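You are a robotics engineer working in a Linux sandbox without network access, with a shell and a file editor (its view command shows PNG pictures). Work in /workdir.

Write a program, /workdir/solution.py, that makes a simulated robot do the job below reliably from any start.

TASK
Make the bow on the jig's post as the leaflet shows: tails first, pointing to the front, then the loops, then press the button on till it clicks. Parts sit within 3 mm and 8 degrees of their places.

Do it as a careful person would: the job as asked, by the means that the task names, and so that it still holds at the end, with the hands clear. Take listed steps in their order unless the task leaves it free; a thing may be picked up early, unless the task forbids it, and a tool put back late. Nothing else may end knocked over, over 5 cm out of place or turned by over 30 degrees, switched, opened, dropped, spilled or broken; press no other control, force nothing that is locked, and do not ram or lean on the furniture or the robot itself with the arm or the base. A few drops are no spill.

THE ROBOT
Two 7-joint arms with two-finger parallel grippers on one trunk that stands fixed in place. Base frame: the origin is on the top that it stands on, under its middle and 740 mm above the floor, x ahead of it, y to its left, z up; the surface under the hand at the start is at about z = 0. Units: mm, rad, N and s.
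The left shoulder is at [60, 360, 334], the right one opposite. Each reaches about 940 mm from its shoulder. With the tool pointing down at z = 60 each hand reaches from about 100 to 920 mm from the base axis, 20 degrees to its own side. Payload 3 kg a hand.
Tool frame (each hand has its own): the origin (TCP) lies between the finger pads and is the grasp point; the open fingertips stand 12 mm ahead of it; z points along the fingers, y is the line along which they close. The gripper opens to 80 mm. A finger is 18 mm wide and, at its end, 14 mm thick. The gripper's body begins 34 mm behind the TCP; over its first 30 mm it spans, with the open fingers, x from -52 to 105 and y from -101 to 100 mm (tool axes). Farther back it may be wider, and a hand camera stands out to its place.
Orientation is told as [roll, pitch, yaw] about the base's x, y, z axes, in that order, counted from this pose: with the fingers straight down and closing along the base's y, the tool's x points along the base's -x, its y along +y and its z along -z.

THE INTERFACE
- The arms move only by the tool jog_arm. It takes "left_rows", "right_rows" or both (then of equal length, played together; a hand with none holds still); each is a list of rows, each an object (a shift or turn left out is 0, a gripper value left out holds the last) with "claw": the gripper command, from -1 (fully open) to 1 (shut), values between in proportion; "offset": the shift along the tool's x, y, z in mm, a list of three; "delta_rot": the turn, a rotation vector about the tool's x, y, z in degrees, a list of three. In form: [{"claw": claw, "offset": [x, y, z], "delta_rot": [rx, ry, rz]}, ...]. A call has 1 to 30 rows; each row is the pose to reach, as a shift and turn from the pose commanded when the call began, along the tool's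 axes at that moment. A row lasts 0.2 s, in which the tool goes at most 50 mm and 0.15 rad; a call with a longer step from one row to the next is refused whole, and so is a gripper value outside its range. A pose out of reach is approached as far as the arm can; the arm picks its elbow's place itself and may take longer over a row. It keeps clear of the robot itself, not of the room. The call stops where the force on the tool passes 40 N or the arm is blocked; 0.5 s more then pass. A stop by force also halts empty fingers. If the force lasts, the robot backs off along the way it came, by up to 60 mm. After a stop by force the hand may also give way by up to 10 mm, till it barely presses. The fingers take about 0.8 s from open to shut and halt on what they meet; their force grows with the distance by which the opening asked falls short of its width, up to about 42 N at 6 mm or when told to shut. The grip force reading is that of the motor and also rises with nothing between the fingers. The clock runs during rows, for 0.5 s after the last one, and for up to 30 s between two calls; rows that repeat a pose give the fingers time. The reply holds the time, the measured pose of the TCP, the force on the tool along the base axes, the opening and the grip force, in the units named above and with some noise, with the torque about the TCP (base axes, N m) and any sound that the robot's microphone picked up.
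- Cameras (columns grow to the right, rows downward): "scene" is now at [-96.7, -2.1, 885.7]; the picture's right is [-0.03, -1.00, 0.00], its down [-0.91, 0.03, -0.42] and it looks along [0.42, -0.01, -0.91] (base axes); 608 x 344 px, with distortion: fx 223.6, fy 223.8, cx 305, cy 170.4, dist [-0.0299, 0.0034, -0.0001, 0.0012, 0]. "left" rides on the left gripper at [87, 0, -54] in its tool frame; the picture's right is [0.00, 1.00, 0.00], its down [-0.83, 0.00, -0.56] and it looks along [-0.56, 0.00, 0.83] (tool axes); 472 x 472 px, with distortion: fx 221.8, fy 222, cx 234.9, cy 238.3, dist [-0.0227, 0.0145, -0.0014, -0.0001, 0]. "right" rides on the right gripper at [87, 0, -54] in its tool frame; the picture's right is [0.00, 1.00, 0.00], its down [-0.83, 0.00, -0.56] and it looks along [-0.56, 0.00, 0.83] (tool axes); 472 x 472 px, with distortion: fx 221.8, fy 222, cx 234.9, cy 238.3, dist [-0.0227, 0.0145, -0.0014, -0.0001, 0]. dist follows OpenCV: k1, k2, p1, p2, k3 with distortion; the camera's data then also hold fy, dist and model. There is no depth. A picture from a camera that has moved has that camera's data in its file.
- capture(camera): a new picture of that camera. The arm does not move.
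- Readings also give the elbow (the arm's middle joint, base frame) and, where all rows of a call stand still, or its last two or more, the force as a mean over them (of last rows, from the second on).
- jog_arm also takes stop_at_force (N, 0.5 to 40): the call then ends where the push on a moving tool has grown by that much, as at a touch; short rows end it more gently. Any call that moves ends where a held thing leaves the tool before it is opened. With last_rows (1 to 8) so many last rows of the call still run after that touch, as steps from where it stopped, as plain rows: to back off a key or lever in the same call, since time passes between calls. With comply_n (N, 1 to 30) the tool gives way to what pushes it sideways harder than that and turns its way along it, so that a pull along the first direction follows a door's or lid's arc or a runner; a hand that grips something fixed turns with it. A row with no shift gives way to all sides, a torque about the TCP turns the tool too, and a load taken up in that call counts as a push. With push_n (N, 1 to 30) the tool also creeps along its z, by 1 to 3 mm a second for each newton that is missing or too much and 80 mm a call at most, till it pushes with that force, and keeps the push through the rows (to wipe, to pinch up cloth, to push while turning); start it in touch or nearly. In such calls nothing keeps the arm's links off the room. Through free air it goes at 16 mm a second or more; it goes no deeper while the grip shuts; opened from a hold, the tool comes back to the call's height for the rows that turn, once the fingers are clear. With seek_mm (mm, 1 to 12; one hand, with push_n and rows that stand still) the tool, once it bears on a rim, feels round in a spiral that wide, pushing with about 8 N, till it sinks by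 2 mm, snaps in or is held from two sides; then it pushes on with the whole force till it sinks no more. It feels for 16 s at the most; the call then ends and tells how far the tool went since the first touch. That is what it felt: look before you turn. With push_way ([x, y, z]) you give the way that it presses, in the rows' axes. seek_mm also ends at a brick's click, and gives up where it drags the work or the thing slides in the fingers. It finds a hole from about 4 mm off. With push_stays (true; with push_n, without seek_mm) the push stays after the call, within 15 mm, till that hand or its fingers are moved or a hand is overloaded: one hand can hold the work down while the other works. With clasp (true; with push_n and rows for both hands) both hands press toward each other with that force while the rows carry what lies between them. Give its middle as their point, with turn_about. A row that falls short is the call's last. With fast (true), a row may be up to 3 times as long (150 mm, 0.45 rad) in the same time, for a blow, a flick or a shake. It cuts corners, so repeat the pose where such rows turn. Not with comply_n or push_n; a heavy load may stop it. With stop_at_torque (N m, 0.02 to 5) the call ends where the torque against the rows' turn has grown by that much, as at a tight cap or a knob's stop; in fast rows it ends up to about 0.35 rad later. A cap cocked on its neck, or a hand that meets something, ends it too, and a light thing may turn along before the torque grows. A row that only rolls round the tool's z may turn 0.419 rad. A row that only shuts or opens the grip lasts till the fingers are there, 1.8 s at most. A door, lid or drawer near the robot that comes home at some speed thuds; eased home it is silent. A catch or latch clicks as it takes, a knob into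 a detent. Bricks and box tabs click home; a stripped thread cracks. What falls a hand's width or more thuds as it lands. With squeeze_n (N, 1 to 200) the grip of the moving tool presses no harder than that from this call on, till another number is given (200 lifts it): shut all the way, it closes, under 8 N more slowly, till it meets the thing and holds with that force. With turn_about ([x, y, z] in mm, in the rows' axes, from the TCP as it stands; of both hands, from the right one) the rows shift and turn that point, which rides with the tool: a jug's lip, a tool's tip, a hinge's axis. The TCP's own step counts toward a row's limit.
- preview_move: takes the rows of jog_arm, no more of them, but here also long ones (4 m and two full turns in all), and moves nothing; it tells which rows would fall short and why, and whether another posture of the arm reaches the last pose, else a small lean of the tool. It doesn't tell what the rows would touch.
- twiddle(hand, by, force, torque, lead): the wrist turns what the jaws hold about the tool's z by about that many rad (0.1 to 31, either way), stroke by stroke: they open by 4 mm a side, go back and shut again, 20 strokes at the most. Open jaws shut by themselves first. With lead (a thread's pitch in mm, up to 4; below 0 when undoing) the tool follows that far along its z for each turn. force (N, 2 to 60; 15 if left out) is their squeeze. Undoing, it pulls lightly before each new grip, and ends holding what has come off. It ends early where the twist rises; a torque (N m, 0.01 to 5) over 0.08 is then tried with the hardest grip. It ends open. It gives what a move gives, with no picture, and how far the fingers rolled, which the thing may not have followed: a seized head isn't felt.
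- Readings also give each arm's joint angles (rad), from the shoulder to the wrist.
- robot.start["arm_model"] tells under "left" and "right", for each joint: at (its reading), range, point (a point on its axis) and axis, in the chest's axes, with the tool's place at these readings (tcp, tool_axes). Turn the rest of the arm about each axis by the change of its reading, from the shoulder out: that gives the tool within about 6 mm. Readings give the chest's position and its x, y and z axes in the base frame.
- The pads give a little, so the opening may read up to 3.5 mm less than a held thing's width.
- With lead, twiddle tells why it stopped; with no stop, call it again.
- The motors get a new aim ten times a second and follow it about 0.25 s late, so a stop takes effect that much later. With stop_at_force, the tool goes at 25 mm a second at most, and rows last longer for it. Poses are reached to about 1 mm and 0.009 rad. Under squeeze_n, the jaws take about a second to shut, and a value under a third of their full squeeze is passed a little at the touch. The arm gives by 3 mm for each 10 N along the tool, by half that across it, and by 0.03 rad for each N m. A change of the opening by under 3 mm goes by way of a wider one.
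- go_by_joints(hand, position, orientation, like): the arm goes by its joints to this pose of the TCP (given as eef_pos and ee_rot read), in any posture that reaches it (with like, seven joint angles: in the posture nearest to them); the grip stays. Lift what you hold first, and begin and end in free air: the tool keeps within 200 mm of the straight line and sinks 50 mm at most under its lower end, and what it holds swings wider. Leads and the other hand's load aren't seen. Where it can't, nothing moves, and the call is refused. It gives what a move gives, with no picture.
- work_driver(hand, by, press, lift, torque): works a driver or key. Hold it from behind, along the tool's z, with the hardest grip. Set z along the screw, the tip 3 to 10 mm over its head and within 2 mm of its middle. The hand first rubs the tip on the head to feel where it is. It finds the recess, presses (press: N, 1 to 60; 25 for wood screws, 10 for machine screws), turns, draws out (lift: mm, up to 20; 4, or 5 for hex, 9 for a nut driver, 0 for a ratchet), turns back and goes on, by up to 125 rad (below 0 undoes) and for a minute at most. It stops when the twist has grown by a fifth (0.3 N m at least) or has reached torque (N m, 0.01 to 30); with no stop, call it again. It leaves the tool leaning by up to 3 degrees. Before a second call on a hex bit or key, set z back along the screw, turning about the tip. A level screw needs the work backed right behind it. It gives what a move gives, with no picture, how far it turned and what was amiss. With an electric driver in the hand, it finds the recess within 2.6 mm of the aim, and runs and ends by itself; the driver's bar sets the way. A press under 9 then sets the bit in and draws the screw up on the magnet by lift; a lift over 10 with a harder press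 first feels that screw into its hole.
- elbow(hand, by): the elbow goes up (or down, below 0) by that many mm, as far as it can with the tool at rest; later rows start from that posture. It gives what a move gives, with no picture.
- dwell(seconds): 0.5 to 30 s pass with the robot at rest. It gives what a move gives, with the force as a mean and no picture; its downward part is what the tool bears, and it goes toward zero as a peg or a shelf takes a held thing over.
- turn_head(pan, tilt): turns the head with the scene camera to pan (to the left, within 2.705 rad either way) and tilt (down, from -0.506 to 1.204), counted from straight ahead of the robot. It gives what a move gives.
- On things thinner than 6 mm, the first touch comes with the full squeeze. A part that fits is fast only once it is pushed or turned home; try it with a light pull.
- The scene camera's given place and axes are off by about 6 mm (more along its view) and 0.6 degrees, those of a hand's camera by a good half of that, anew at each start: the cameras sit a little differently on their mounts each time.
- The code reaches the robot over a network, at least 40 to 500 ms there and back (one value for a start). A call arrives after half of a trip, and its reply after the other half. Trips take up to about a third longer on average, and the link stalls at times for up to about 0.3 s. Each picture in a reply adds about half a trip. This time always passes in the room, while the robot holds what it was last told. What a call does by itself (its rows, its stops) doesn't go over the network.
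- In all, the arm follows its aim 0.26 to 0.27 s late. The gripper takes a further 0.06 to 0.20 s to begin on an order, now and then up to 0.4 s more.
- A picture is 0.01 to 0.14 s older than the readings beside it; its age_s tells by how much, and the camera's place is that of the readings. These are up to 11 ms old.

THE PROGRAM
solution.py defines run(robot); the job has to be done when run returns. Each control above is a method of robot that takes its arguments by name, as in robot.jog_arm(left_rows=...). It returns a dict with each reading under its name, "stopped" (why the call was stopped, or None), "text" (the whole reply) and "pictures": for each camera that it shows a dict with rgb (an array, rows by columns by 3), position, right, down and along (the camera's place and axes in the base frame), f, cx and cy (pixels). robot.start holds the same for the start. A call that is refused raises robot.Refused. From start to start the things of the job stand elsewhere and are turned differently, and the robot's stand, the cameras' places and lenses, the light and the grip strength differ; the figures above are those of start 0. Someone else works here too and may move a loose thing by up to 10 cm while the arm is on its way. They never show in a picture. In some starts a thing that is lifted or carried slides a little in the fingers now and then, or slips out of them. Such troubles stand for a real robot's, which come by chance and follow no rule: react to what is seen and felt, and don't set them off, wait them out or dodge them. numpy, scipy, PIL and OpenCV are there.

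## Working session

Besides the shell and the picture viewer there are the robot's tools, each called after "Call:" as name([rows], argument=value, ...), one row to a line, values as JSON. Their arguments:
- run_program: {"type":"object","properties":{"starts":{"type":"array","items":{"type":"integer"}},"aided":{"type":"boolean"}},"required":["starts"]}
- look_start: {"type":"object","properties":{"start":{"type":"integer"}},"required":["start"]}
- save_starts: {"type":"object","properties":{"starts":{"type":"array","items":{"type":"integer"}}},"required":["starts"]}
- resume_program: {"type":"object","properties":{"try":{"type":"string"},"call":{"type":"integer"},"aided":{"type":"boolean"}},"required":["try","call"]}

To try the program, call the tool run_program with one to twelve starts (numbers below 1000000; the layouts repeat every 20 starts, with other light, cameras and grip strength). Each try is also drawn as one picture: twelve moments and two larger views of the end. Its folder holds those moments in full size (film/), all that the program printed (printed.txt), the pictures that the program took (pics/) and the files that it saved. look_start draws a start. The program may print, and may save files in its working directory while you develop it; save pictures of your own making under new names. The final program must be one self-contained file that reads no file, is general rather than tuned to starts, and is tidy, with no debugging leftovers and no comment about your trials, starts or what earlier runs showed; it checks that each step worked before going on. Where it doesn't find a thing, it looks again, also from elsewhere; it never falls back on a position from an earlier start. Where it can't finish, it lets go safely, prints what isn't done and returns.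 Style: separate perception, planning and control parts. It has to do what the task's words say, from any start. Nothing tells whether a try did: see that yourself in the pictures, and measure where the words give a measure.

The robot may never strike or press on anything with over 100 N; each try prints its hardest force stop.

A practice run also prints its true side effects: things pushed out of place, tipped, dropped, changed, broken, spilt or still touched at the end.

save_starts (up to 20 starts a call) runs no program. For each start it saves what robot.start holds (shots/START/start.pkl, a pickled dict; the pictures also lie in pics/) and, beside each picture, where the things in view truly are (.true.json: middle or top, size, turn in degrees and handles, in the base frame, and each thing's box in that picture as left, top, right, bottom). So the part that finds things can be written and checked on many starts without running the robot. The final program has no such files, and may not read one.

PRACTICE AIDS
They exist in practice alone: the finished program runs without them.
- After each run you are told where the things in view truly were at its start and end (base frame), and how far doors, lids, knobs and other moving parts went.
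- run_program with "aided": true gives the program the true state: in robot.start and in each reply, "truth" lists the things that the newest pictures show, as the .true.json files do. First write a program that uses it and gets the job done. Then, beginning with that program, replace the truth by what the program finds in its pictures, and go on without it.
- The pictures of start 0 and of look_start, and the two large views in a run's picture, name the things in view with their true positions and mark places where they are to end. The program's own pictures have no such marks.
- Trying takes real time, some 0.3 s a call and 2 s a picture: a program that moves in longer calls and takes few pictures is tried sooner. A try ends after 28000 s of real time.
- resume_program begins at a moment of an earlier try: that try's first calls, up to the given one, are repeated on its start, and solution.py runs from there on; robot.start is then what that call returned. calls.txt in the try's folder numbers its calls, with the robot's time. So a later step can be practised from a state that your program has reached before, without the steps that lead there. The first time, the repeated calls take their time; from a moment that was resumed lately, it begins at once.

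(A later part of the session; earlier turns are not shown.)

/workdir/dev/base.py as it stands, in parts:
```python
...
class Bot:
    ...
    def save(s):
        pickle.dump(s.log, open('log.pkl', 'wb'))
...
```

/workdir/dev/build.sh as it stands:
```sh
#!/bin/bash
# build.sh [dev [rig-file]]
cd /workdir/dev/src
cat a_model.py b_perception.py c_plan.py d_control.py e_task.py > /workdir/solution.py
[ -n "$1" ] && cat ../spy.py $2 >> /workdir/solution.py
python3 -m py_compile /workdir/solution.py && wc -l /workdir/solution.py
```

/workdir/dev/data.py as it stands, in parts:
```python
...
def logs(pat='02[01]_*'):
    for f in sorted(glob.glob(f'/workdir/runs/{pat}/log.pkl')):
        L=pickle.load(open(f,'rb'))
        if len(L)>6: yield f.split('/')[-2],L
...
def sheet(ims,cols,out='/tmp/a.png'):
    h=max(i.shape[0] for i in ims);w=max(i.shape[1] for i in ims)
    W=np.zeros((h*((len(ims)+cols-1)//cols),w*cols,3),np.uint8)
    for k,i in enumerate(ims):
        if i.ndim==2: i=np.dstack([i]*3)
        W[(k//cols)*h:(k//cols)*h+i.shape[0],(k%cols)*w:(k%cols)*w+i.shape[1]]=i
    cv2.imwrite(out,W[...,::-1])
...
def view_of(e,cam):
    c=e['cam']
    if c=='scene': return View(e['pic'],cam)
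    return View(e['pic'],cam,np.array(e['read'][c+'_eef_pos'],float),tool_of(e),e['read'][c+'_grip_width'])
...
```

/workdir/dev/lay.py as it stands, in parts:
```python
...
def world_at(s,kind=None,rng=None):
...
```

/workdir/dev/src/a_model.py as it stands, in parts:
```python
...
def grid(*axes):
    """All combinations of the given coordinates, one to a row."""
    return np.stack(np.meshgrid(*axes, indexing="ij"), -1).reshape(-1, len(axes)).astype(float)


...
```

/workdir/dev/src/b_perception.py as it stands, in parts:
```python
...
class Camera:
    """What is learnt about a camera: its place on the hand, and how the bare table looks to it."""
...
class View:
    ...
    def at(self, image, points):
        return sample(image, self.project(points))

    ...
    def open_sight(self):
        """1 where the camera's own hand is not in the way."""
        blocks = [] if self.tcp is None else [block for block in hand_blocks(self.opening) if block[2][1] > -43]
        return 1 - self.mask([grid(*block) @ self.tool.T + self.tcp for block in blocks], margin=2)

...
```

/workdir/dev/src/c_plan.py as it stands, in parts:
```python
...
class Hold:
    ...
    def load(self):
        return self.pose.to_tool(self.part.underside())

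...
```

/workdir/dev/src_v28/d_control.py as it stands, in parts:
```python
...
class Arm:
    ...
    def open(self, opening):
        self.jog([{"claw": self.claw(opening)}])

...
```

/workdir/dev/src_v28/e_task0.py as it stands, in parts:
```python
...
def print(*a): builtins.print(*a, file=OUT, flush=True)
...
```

```bash
cd /workdir; dev/build.sh dev; python3 -c "
from PIL import Image
import glob
fs=['runs/034_start102/film/00_0s.png','runs/034_start102/film/02_45s.png','runs/034_start102/film/03_72s.png','runs/034_start102/film/06_153s.png']
ims=[Image.open(f).convert('RGB') for f in fs]
print([i.size for i in ims])
w,h=ims[0].size
S=Image.new('RGB',(2*w,2*h))
for i,m in enumerate(ims): S.paste(m,((i%2)*w,(i//2)*h))
S.save('/tmp/a.png')
fs=sorted(glob.glob('runs/034_start102/pics/*.png'))[:12]
ims=[Image.open(f).convert('RGB').resize((400,400)) for f in fs]
S=Image.new('RGB',(1600,1200))
for i,m in enumerate(ims): S.paste(m,((i%4)*400,(i//4)*400))
S.save('/tmp/b.png'); print(fs)
"
```

```text
1966 /workdir/solution.py
[(640, 400), (640, 400), (640, 400), (640, 400)]
['runs/034_start102/pics/000_left.png', 'runs/034_start102/pics/000_right.png', 'runs/034_start102/pics/000_scene.png', 'runs/034_start102/pics/008_left.png', 'runs/034_start102/pics/009_right.png', 'runs/034_start102/pics/016_left.png', 'runs/034_start102/pics/019_left.png', 'runs/034_start102/pics/023_left.png', 'runs/034_start102/pics/027_left.png', 'runs/034_start102/pics/035_left.png', 'runs/034_start102/pics/105_left.png', 'runs/034_start102/pics/114_left.png']
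```

View /tmp/b.png

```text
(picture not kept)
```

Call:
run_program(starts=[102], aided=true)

```text
start 102: the program ran to its end; ended at 285 s after 184 calls; force stops 0; side effects: none; picture: runs/035_start102/film.png
truly, at the start (base frame, mm): banded ribbon tails middle [535.0, 641.0, 6.0], turned -132.0 degrees; red striped ribbon loops middle [159.0, 114.0, 15.0], turned -55.0 degrees; dotted ribbon loops middle [324.0, -4.0, 15.0], turned -82.0 degrees; small lime ribbon loops middle [454.0, 50.0, 20.0], turned -109.0 degrees; red bow button middle [585.0, -38.0, 17.0], turned -26.0 degrees; bow leaflet middle [620.0, 236.0, 133.0], turned -91.0 degrees; green bow back middle [360.0, 320.0, 51.0], turned -90.0 degrees
truly, at the end (base frame, mm): banded ribbon tails middle [305.0, 320.0, 25.0], turned -90.0 degrees; snowflake ribbon loops middle [360.0, 321.0, 46.0], turned 121.0 degrees; red striped ribbon loops middle [360.0, 321.0, 58.0], turned 61.0 degrees; dotted ribbon loops middle [360.0, 321.0, 70.0], turned 0.0 degrees; small lime ribbon loops middle [360.0, 320.0, 87.0], turned -90.0 degrees; red bow button middle [360.0, 320.0, 96.0], turned -27.0 degrees
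The bow is made.
true turns [0, 1, 1, 0, 0] calls 184
```

```bash
cd /workdir; head -90 runs/035_start102/trace.txt | cut -c1-230
```

```text
 > survey() call 0
   = find_board() -> Board[371. 316.   0.] -11.0 
   pic 3 left call 7
   pic 4 right call 8
   = find_mount() -> [ 84.8   0.3 -47.3] 
   = find_mount() -> [ 88.1   0.6 -51.6] 
   = fit_board(Board[371. 316.   0.] -11.0 24) -> Board[359.8 317.9   0. ] 0.4 
   = find_leaflet(Board[359.8 317.9   0. ] 0.4) -> Leaflet[523.2 236.1   0. ] -0.9 
   = find_parts([tail snow stri dott lime butt]) -> {tail[574.8 603.3   0. ] h318 ERR[-1.9 -0.2  0.  -0. ] tilt0, stri[157.2 111.7   0. ] h125 ERR[-1.8 -2.3  0.   0. ] tilt0, snow[161.9 544.5   0. ] h89 ERR[-1.1 -3.5  0.   0. ] ti
   > search([tail snow stri dott lime butt]) call 8
   > measure_post() call 8
     pic 5 left call 13
     pic 6 left call 16
     = fit_board(Board[359.8 317.9   0. ] 0.4 6) -> Board[359.4 320.    0. ] 0.4 
     = fit_post(Board[359.4 320.    0. ] 0.4) -> [359.8 320.1   0. ] 
 > add(tail) call 16
   > approach(tail[574.8 603.3   0. ] h318) call 16
     > hover(Plan(left 0/-12 w22 SHIFT tail[574.8 603.3   0. ] h348 c34)) call 16
     < hover -> True 
     > recheck(left tail[574.8 603.3   0. ] h318) call 18
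       pic 7 left call 19
       = find_parts([tail]) -> {tail[576.4 602.8   0. ] h318 ERR[-0.3 -0.8  0.  -0.1] tilt0} 
     < recheck -> tail[576.4 602.8   0. ] h318 ERR[-0.3 -0.8  0.  -0.1] tilt0 
   < approach -> Plan(left 0/-12 w22 SHIFT tail[574.8 603.3   0. ] h348 c34) 
   > lower_to(left Pose[576. 603.  16. -42. -12.   0.]) call 20
     = feel_down(left Pose[576. 603.  16. -42. -12.   0.] 4) -> -0.0 
   < lower_to -> True 
   > take(left Plan(left 0/-12 w22 SHIFT tail[574.8 603.3   0. ] h348 c34)) call 25
     pic 8 left call 27
     = measure_part(tail[576.2 602.6  -0. ] h318) -> tail[577.6 601.3  -0. ] h318 ERR[ 2.7 -1.5 -0.   0.6] tilt0 
   < take -> True 
   > carry(left Plan(left 0/-12 w22 SHIFT tail[574.8 603.3   0. ] h348 c34)) call 27
   < carry -> True 
   > put_down(left tail[574.8 603.3   0. ] h348) call 30
     = feel_down(left Pose[573. 604.  17. -12. -12.   0.] 4 3) -> 0.1 
   < put_down -> True 
   > approach(tail[574.8 603.3   0. ] h-12) call 34
     > hover(Plan(left 20/40 w22 post tail[359.6 320.   19. ] h0 c22)) call 34
     < hover -> True 
     > recheck(left tail[574.8 603.3   0. ] h-12) call 36
       pic 9 left call 37
       = find_parts([tail]) -> {tail[570.7 603.5   0. ] h-11 ERR[-1.1  0.1  0.   0.5] tilt0} 
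     < recheck -> tail[570.7 603.5   0. ] h-11 ERR[-1.1  0.1  0.   0.5] tilt0 
   < approach -> Plan(left 20/40 w22 post tail[359.6 320.   19. ] h0 c22) 
   > lower_to(left Pose[574. 604.  17.   9.  40.   0.]) call 38
     = feel_down(left Pose[574. 604.  17.   9.  40.   0.] 4) -> 0.2 
   < lower_to -> True 
   > take(left Plan(left 20/40 w22 post tail[359.6 320.   19. ] h0 c22)) call 42
     pic 10 left call 44
     = measure_part(tail[570.7 603.6   0. ] h-11) -> tail[569.3 602.9   0. ] h-11 ERR[-0.6 -0.4  0.   0.1] tilt0 
   < take -> True 
   > carry(left Plan(left 20/40 w22 post tail[359.6 320.   19. ] h0 c22)) call 44
   < carry -> True 
   > seat(left Plan(left 20/40 w22 post tail[359.6 320.   19. ] h0 c22)) call 47
     > review_hold(left) call 47
       pic 11 left call 48
       = measure_part(tail[358.8 321.2  99.2] h0) -> tail[358.9 321.1  99.2] h0 ERR[-1.1  0.1 -0.8  0.3] tilt0 
     > thread(left Pose[364. 322.  37.  20.  40.   0.] Plan(left 20/40 w22 post tail[359.6 320.   19. ] h0 c22)) call 51
       = feel_down(left Pose[364. 322.  37.  20.  40.   0.] 6 3) -> -0.2 
     < thread -> True 
     > on_post(tail left) call 56
       pic 12 left call 57
       = measure_part(tail[359.6 320.   19. ] h0 180.0) -> tail[359.6 320.   19. ] h1 ERR[-1.4  0.   0.   0.7] tilt1 
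     < on_post -> tail[359.6 320.   19. ] h1 ERR[-1.4  0.   0.   0.7] tilt1 
   < seat -> True 
   > align(tail) call 57
 > add(snow) call 57
   > approach(snow[161.9 544.5   0. ] h89) call 57
     > hover(Plan(left 0/30 w22 post snow[359.6 320.   37.7] h-60 c31)) call 57
     < hover -> True 
     > recheck(left snow[161.9 544.5   0. ] h89) call 59
       pic 13 left call 60
       = find_parts([snow]) -> {snow[162.4 548.    0. ] h89 ERR[-0.6  0.   0.   0. ] tilt0} 
     < recheck -> snow[162.4 548.    0. ] h89 ERR[-0.6  0.   0.   0. ] tilt0 
   < approach -> Plan(left 0/30 w22 post snow[359.6 320.   37.7] h-60 c31) 
   > lower_to(left Pose[162. 549.  17.  89.  30.   0.]) call 61
     = feel_down(left Pose[162. 549.  17.  89.  30.   0.] 4) -> -0.4 
   < lower_to -> True 
   > take(left Plan(left 0/30 w22 post snow[359.6 320.   37.7] h-60 c31)) call 66
     pic 14 left call 68
     = measure_part(snow[161.6 548.    0. ] h89) -> snow[161.3 548.1   0. ] h89 ERR[-0.7  0.1  0.   0.3] tilt0 
   < take -> True 
   > carry(left Plan(left 0/30 w22 post snow[359.6 320.   37.7] h-60 c31)) call 68
   < carry -> True 
   > seat(left Plan(left 0/30 w22 post snow[359.6 320.   37.7] h-60 c31)) call 71
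     > review_hold(left) call 71
       pic 15 left call 72
       = measure_part(snow[358.6 319.  100.7] h-59) -> snow[358.7 319.  100.7] h-59 ERR[-0.3 -0.  -0.3  0.6] tilt0 
     > thread(left Pose[360. 319.  54. -60.  30.   0.] Plan(left 0/30 w22 post snow[359.6 320.   37.7] h-60 c31)) call 75
       = feel_down(left Pose[360. 319.  54. -60.  30.   0.] 6 3) -> 0.4 
```

```bash
cd /workdir; python3 - <<'E'
import json,glob,numpy as np
for f in sorted(glob.glob('runs/034_start102/pics/*_left.json')):
    d=json.load(open(f))
    print(f[-13:],np.round(d['position']),np.round(d['along'],2),np.round(d['right'],2))
E
cat dev/data.py; cat dev/lay.py
```

```text
000_left.json [328. 473. 412.] [ 0.56  0.   -0.83] [-0.  1.  0.]
008_left.json [453. 597. 463.] [ 0.18 -0.   -0.98] [ 0.  1. -0.]
016_left.json [321. 383. 194.] [ 0.2  -0.35 -0.92] [0.86 0.5  0.  ]
019_left.json [294. 280. 195.] [ 0.35  0.2  -0.91] [-0.5   0.87 -0.  ]
023_left.json [504. 667. 102.] [ 0.54 -0.49 -0.69] [ 0.67  0.74 -0.  ]
027_left.json [562. 672. 105.] [ 0.5  -0.52 -0.69] [ 0.72  0.69 -0.01]
035_left.json [560. 671.  50.] [ 0.51 -0.52 -0.69] [0.72 0.7  0.  ]
105_left.json [574. 590. 156.] [ 0.16  0.04 -0.99] [-0.24  0.97  0.  ]
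114_left.json [571. 590. 102.] [ 0.16  0.04 -0.99] [-0.24  0.97 -0.  ]
125_left.json [576. 589. 157.] [ 0.15  0.04 -0.99] [-0.24  0.97 -0.  ]
135_left.json [574. 590. 101.] [ 0.16  0.04 -0.99] [-0.25  0.97  0.  ]
146_left.json [575. 589. 156.] [ 0.15  0.04 -0.99] [-0.25  0.97 -0.  ]
153_left.json [574. 590. 102.] [ 0.15  0.04 -0.99] [-0.24  0.97  0.  ]
164_left.json [574. 589. 156.] [ 0.16  0.04 -0.99] [-0.24  0.97  0.  ]
171_left.json [574. 591. 102.] [ 0.15  0.04 -0.99] [-0.25  0.97  0.  ]
182_left.json [575. 590. 156.] [ 0.15  0.04 -0.99] [-0.25  0.97  0.  ]
191_left.json [574. 589. 101.] [ 0.16  0.04 -0.99] [-0.23  0.97 -0.  ]
202_left.json [575. 590. 156.] [ 0.15  0.04 -0.99] [-0.24  0.97  0.  ]
209_left.json [575. 590. 102.] [ 0.16  0.04 -0.99] [-0.23  0.97  0.  ]
220_left.json [575. 590. 157.] [ 0.16  0.03 -0.99] [-0.24  0.97 -0.01]
228_left.json [574. 588. 102.] [ 0.16  0.04 -0.99] [-0.24  0.97  0.  ]
239_left.json [575. 589. 157.] [ 0.15  0.04 -0.99] [-0.23  0.97  0.  ]
248_left.json [575. 589. 102.] [ 0.15  0.04 -0.99] [-0.24  0.97  0.  ]
259_left.json [574. 590. 157.] [ 0.15  0.04 -0.99] [-0.24  0.97  0.  ]
267_left.json [574. 589. 102.] [ 0.16  0.04 -0.99] [-0.24  0.97  0.  ]
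278_left.json [575. 590. 156.] [ 0.16  0.04 -0.99] [-0.23  0.97  0.  ]
287_left.json [573. 590. 102.] [ 0.15  0.04 -0.99] [-0.23  0.97  0.  ]
298_left.json [575. 590. 157.] [ 0.16  0.04 -0.99] [-0.23  0.97  0.  ]
306_left.json [574. 589. 101.] [ 0.16  0.04 -0.99] [-0.23  0.97  0.  ]
317_left.json [575. 590. 157.] [ 0.15  0.04 -0.99] [-0.23  0.97  0.  ]
324_left.json [575. 590. 102.] [ 0.15  0.04 -0.99] [-0.23  0.97  0.  ]
import pickle, glob, sys, re, time, json
SRC='/workdir/dev/src/'
for f in ('a_model.py','b_perception.py','c_plan.py'):
    try: exec(compile(open(SRC+f).read(),f,'exec'))
    except FileNotFoundError: pass
NAMES = {"banded ribbon tails": TAILS, "snowflake ribbon loops": SNOWFLAKE, "red striped ribbon loops": STRIPED,
         "dotted ribbon loops": DOTTED, "small lime ribbon loops": LIME, "red bow button": BUTTON}
def logs(pat='02[01]_*'):
    for f in sorted(glob.glob(f'/workdir/runs/{pat}/log.pkl')):
        L=pickle.load(open(f,'rb'))
        if len(L)>6: yield f.split('/')[-2],L
def truth(e,kind):
    T=e['truth']; t=[T.get(n) for n,k in NAMES.items() if k is kind][0]
    if t is None: return None
    h=t['yaw']+(90 if kind is TAILS else 0)
    p=at_height(t['centre'],t['centre'][2]-t['size'][2]/2)+(about_z(h)@(56,0,0) if kind is TAILS else 0)
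    if p[2]<3: p[2]=0
    return Part(kind,p,h)
def tilt(e,kind): return [e['truth'].get(n) for n,k in NAMES.items() if k is kind][0]['tilt']
def kind_of(e): return next((k for k in RECIPE if e['tag'].endswith(k.name)),None)
def pose_of(e):
    c=e['cam'];R=e['read']; _,lean,yaw=np.degrees(R[c+'_ee_rot']); return Pose(np.array(R[c+'_eef_pos']),yaw,lean)
def sheet(ims,cols,out='/tmp/a.png'):
    h=max(i.shape[0] for i in ims);w=max(i.shape[1] for i in ims)
    W=np.zeros((h*((len(ims)+cols-1)//cols),w*cols,3),np.uint8)
    for k,i in enumerate(ims):
        if i.ndim==2: i=np.dstack([i]*3)
        W[(k//cols)*h:(k//cols)*h+i.shape[0],(k%cols)*w:(k%cols)*w+i.shape[1]]=i
    cv2.imwrite(out,W[...,::-1])
np.set_printoptions(precision=2,suppress=True,linewidth=200)
def tool_of(e): return Rotation.from_euler('xyz',e['read'][e['cam']+'_ee_rot']).as_matrix()@FINGERS_DOWN

def view_of(e,cam):
    c=e['cam']
    if c=='scene': return View(e['pic'],cam)
    return View(e['pic'],cam,np.array(e['read'][c+'_eef_pos'],float),tool_of(e),e['read'][c+'_grip_width'])
def draw(im,uv,col=(0,255,255),sc=1,off=(0,0)):
    for p in uv.reshape(-1,2):
        if np.all(np.abs(p)<1900): cv2.circle(im,tuple(np.round(((p-off+.5)*sc-.5)*16).astype(int)),12,col,-1,cv2.LINE_AA,4)
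import os
CAMS=pickle.load(open('/workdir/dev/cams.pkl','rb')) if os.path.exists('/workdir/dev/cams.pkl') else {}
def cam_of(name,L,c):
    if (name,c) not in CAMS:
        cam=Camera(CAMERA_MOUNT); vs=[view_of(e,cam) for e in L if e['cam']==c and e['tag'] in('start','survey')][:2]
        CAMS[name,c]=(find_mount(vs) if c!='scene' else None,find_wood(vs[-1])); pickle.dump(CAMS,open('/workdir/dev/cams.pkl','wb'))
    return Camera(*CAMS[name,c])
def vw(name,L,e): return view_of(e,cam_of(name,L,e['cam']))
def rgb8(v,g=1): return np.clip((v.rgb-4)*g,0,255).astype(np.uint8)
def inkpic(m): return np.clip(m@np.array([[255,0,0],[0,220,0],[255,255,255],[60,90,255]]),0,255).astype(np.uint8)
def world_of(L):
    T=L[-1]['seen']; w=World(); p=at_height(T['green bow back']['centre'],0); w.board=Board(p,0); w.post=Column(p,POST_RADIUS,POST_TOP)
    t=[e for e in L if e['tag']=='survey'][-1]['seen']['bow leaflet']; w.leaflet=Leaflet(at_height(t['centre'],0)-about_z(t['yaw']+90)@(96,0,0),t['yaw']+90); return w
def err(p,t): return np.r_[p.base-t.base,wrap(p.heading-t.heading,p.kind.period)*bool(p.kind.bands)]
def staged(name,L):
    """yield (entry, world as known before it)"""
    w=world_of(L); rng=np.random.default_rng(0)
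    for e in L:
        if e['tag']=='survey':
            for k in RECIPE:
                p=truth(e,k)
                if p: w.loose[k]=replace(p,base=p.base+(*rng.normal(0,2,2),0),heading=p.heading+rng.normal())
    for e in L[:50]:
        k=kind_of(e)
        if k is None: continue
        yield e,w
        if e['tag'].startswith('seated'): w.stacked[k]=truth(e,k); del w.loose[k]
        if e['tag'].startswith(('hover','lost','put')):
            for k in w.loose:
                p=truth(e,k)
                if p and (np.linalg.norm(p.base-w.loose[k].base)>10 or abs(err(p,w.loose[k])[3])>5): w.loose[k]=p
KN={k.name:k for k in RECIPE}
def eview(e): return view_of(e,Camera(*e['cam_state'][e['cam']]))
def eworld(e):
    d=e['world']; w=World(); w.board=Board(*d['board']); w.post=Column(w.board.centre,POST_RADIUS,POST_TOP); w.leaflet=Leaflet(*d['leaflet'])
    w.loose={KN[n]:Part(KN[n],*v) for n,v in d['loose'].items()}; w.stacked={KN[n]:Part(KN[n],*v) for n,v in d['stacked'].items()}; return w
def inspections(pat):
    for name,L in logs(pat):
        i=0
        while i<len(L)-1:
            e=L[i]
            if 'inspect:' in e['tag'] and L[i+1]['tag']==e['tag']:
                k=[k for k in RECIPE if e['tag'].endswith(k.name[:4])][0]; yield name,i,k,L[i:i+2]; i+=2
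            else: i+=1
def crop(v,p,r=130,size=250):
    c=v.project(np.array(p,float)); rad=r*v.lens[0,0]/np.linalg.norm(v.position-p); M=np.array([[size/2/rad,0,size/2-c[0]*size/2/rad],[0,size/2/rad,size/2-c[1]*size/2/rad]])
    return cv2.warpAffine(rgb8(v,1.2),M,(size,size),flags=cv2.INTER_CUBIC)
exec(open('/workdir/dev/data.py').read())
def layout(s):
    """true start layout, from the shots and (for hidden parts) the logs"""
    T={}
    for f in sorted(glob.glob('/workdir/runs/02[0-3]_start*/log.pkl')):
        if int(f.split('start')[1].split('/')[0])%20==s:
            L=pickle.load(open(f,'rb'))
            for e in L[:5]: T.update({n:t for n,t in e['truth'].items() if n not in T})
            break
    for c in ['scene','left','right']:
        for t in json.load(open(f'/workdir/shots/{s}/pics/000_{c}.true.json'))['things']: T[t['name']]=t
    return T
if not os.path.exists('/workdir/dev/layouts.pkl'): pickle.dump([layout(s) for s in range(20)],open('/workdir/dev/layouts.pkl','wb'))
LAY=pickle.load(open('/workdir/dev/layouts.pkl','rb'))
def world_at(s,kind=None,rng=None):
    T=LAY[s]; w=World(); p=at_height(T['green bow back']['centre'],0); n=(lambda sd,k=1: rng.normal(0,sd,k)) if rng else (lambda sd,k=1: np.zeros(k))
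    w.post=Column(p,POST_RADIUS,POST_TOP); w.board=Board(p,0)
    t=T['bow leaflet']; w.leaflet=Leaflet(at_height(t['centre'],0)-about_z(t['yaw']+90)@(96,0,0)+(*n(2,2),0),t['yaw']+90+n(.5)[0])
    w.first_places=[at_height(T[nm]['centre'],0) for nm in NAMES if nm in T]
    for nm,k in NAMES.items():
        if kind and RECIPE.index(k)<RECIPE.index(kind): w.stacked[k]=w.seated(k)
        elif nm in T:
            t=T[nm];h=t['yaw']+(90 if k is TAILS else 0)
            w.loose[k]=Part(k,at_height(t['centre'],0)+(about_z(h)@(56,0,0) if k is TAILS else 0)+(*n(1.2,2),0),h+n(.7)[0])
    return w
def short(pl):
    if pl is None: return 'NONE'
    g=pl.grasp; return f"{pl.side[0]} {g.twist}/{g.lean}{'' if g.on_hub else 'B' if g.width else 'PUSH'} {'d%.0f'%(pl.goal.base[2]-pl.part.kind.seat) if pl.onto_post else 'SHIFT'+str(np.round(pl.goal.base-pl.part.base)[:2])+'%.0f'%(pl.goal.heading-pl.part.heading)} c{pl.cost:.0f}"
```

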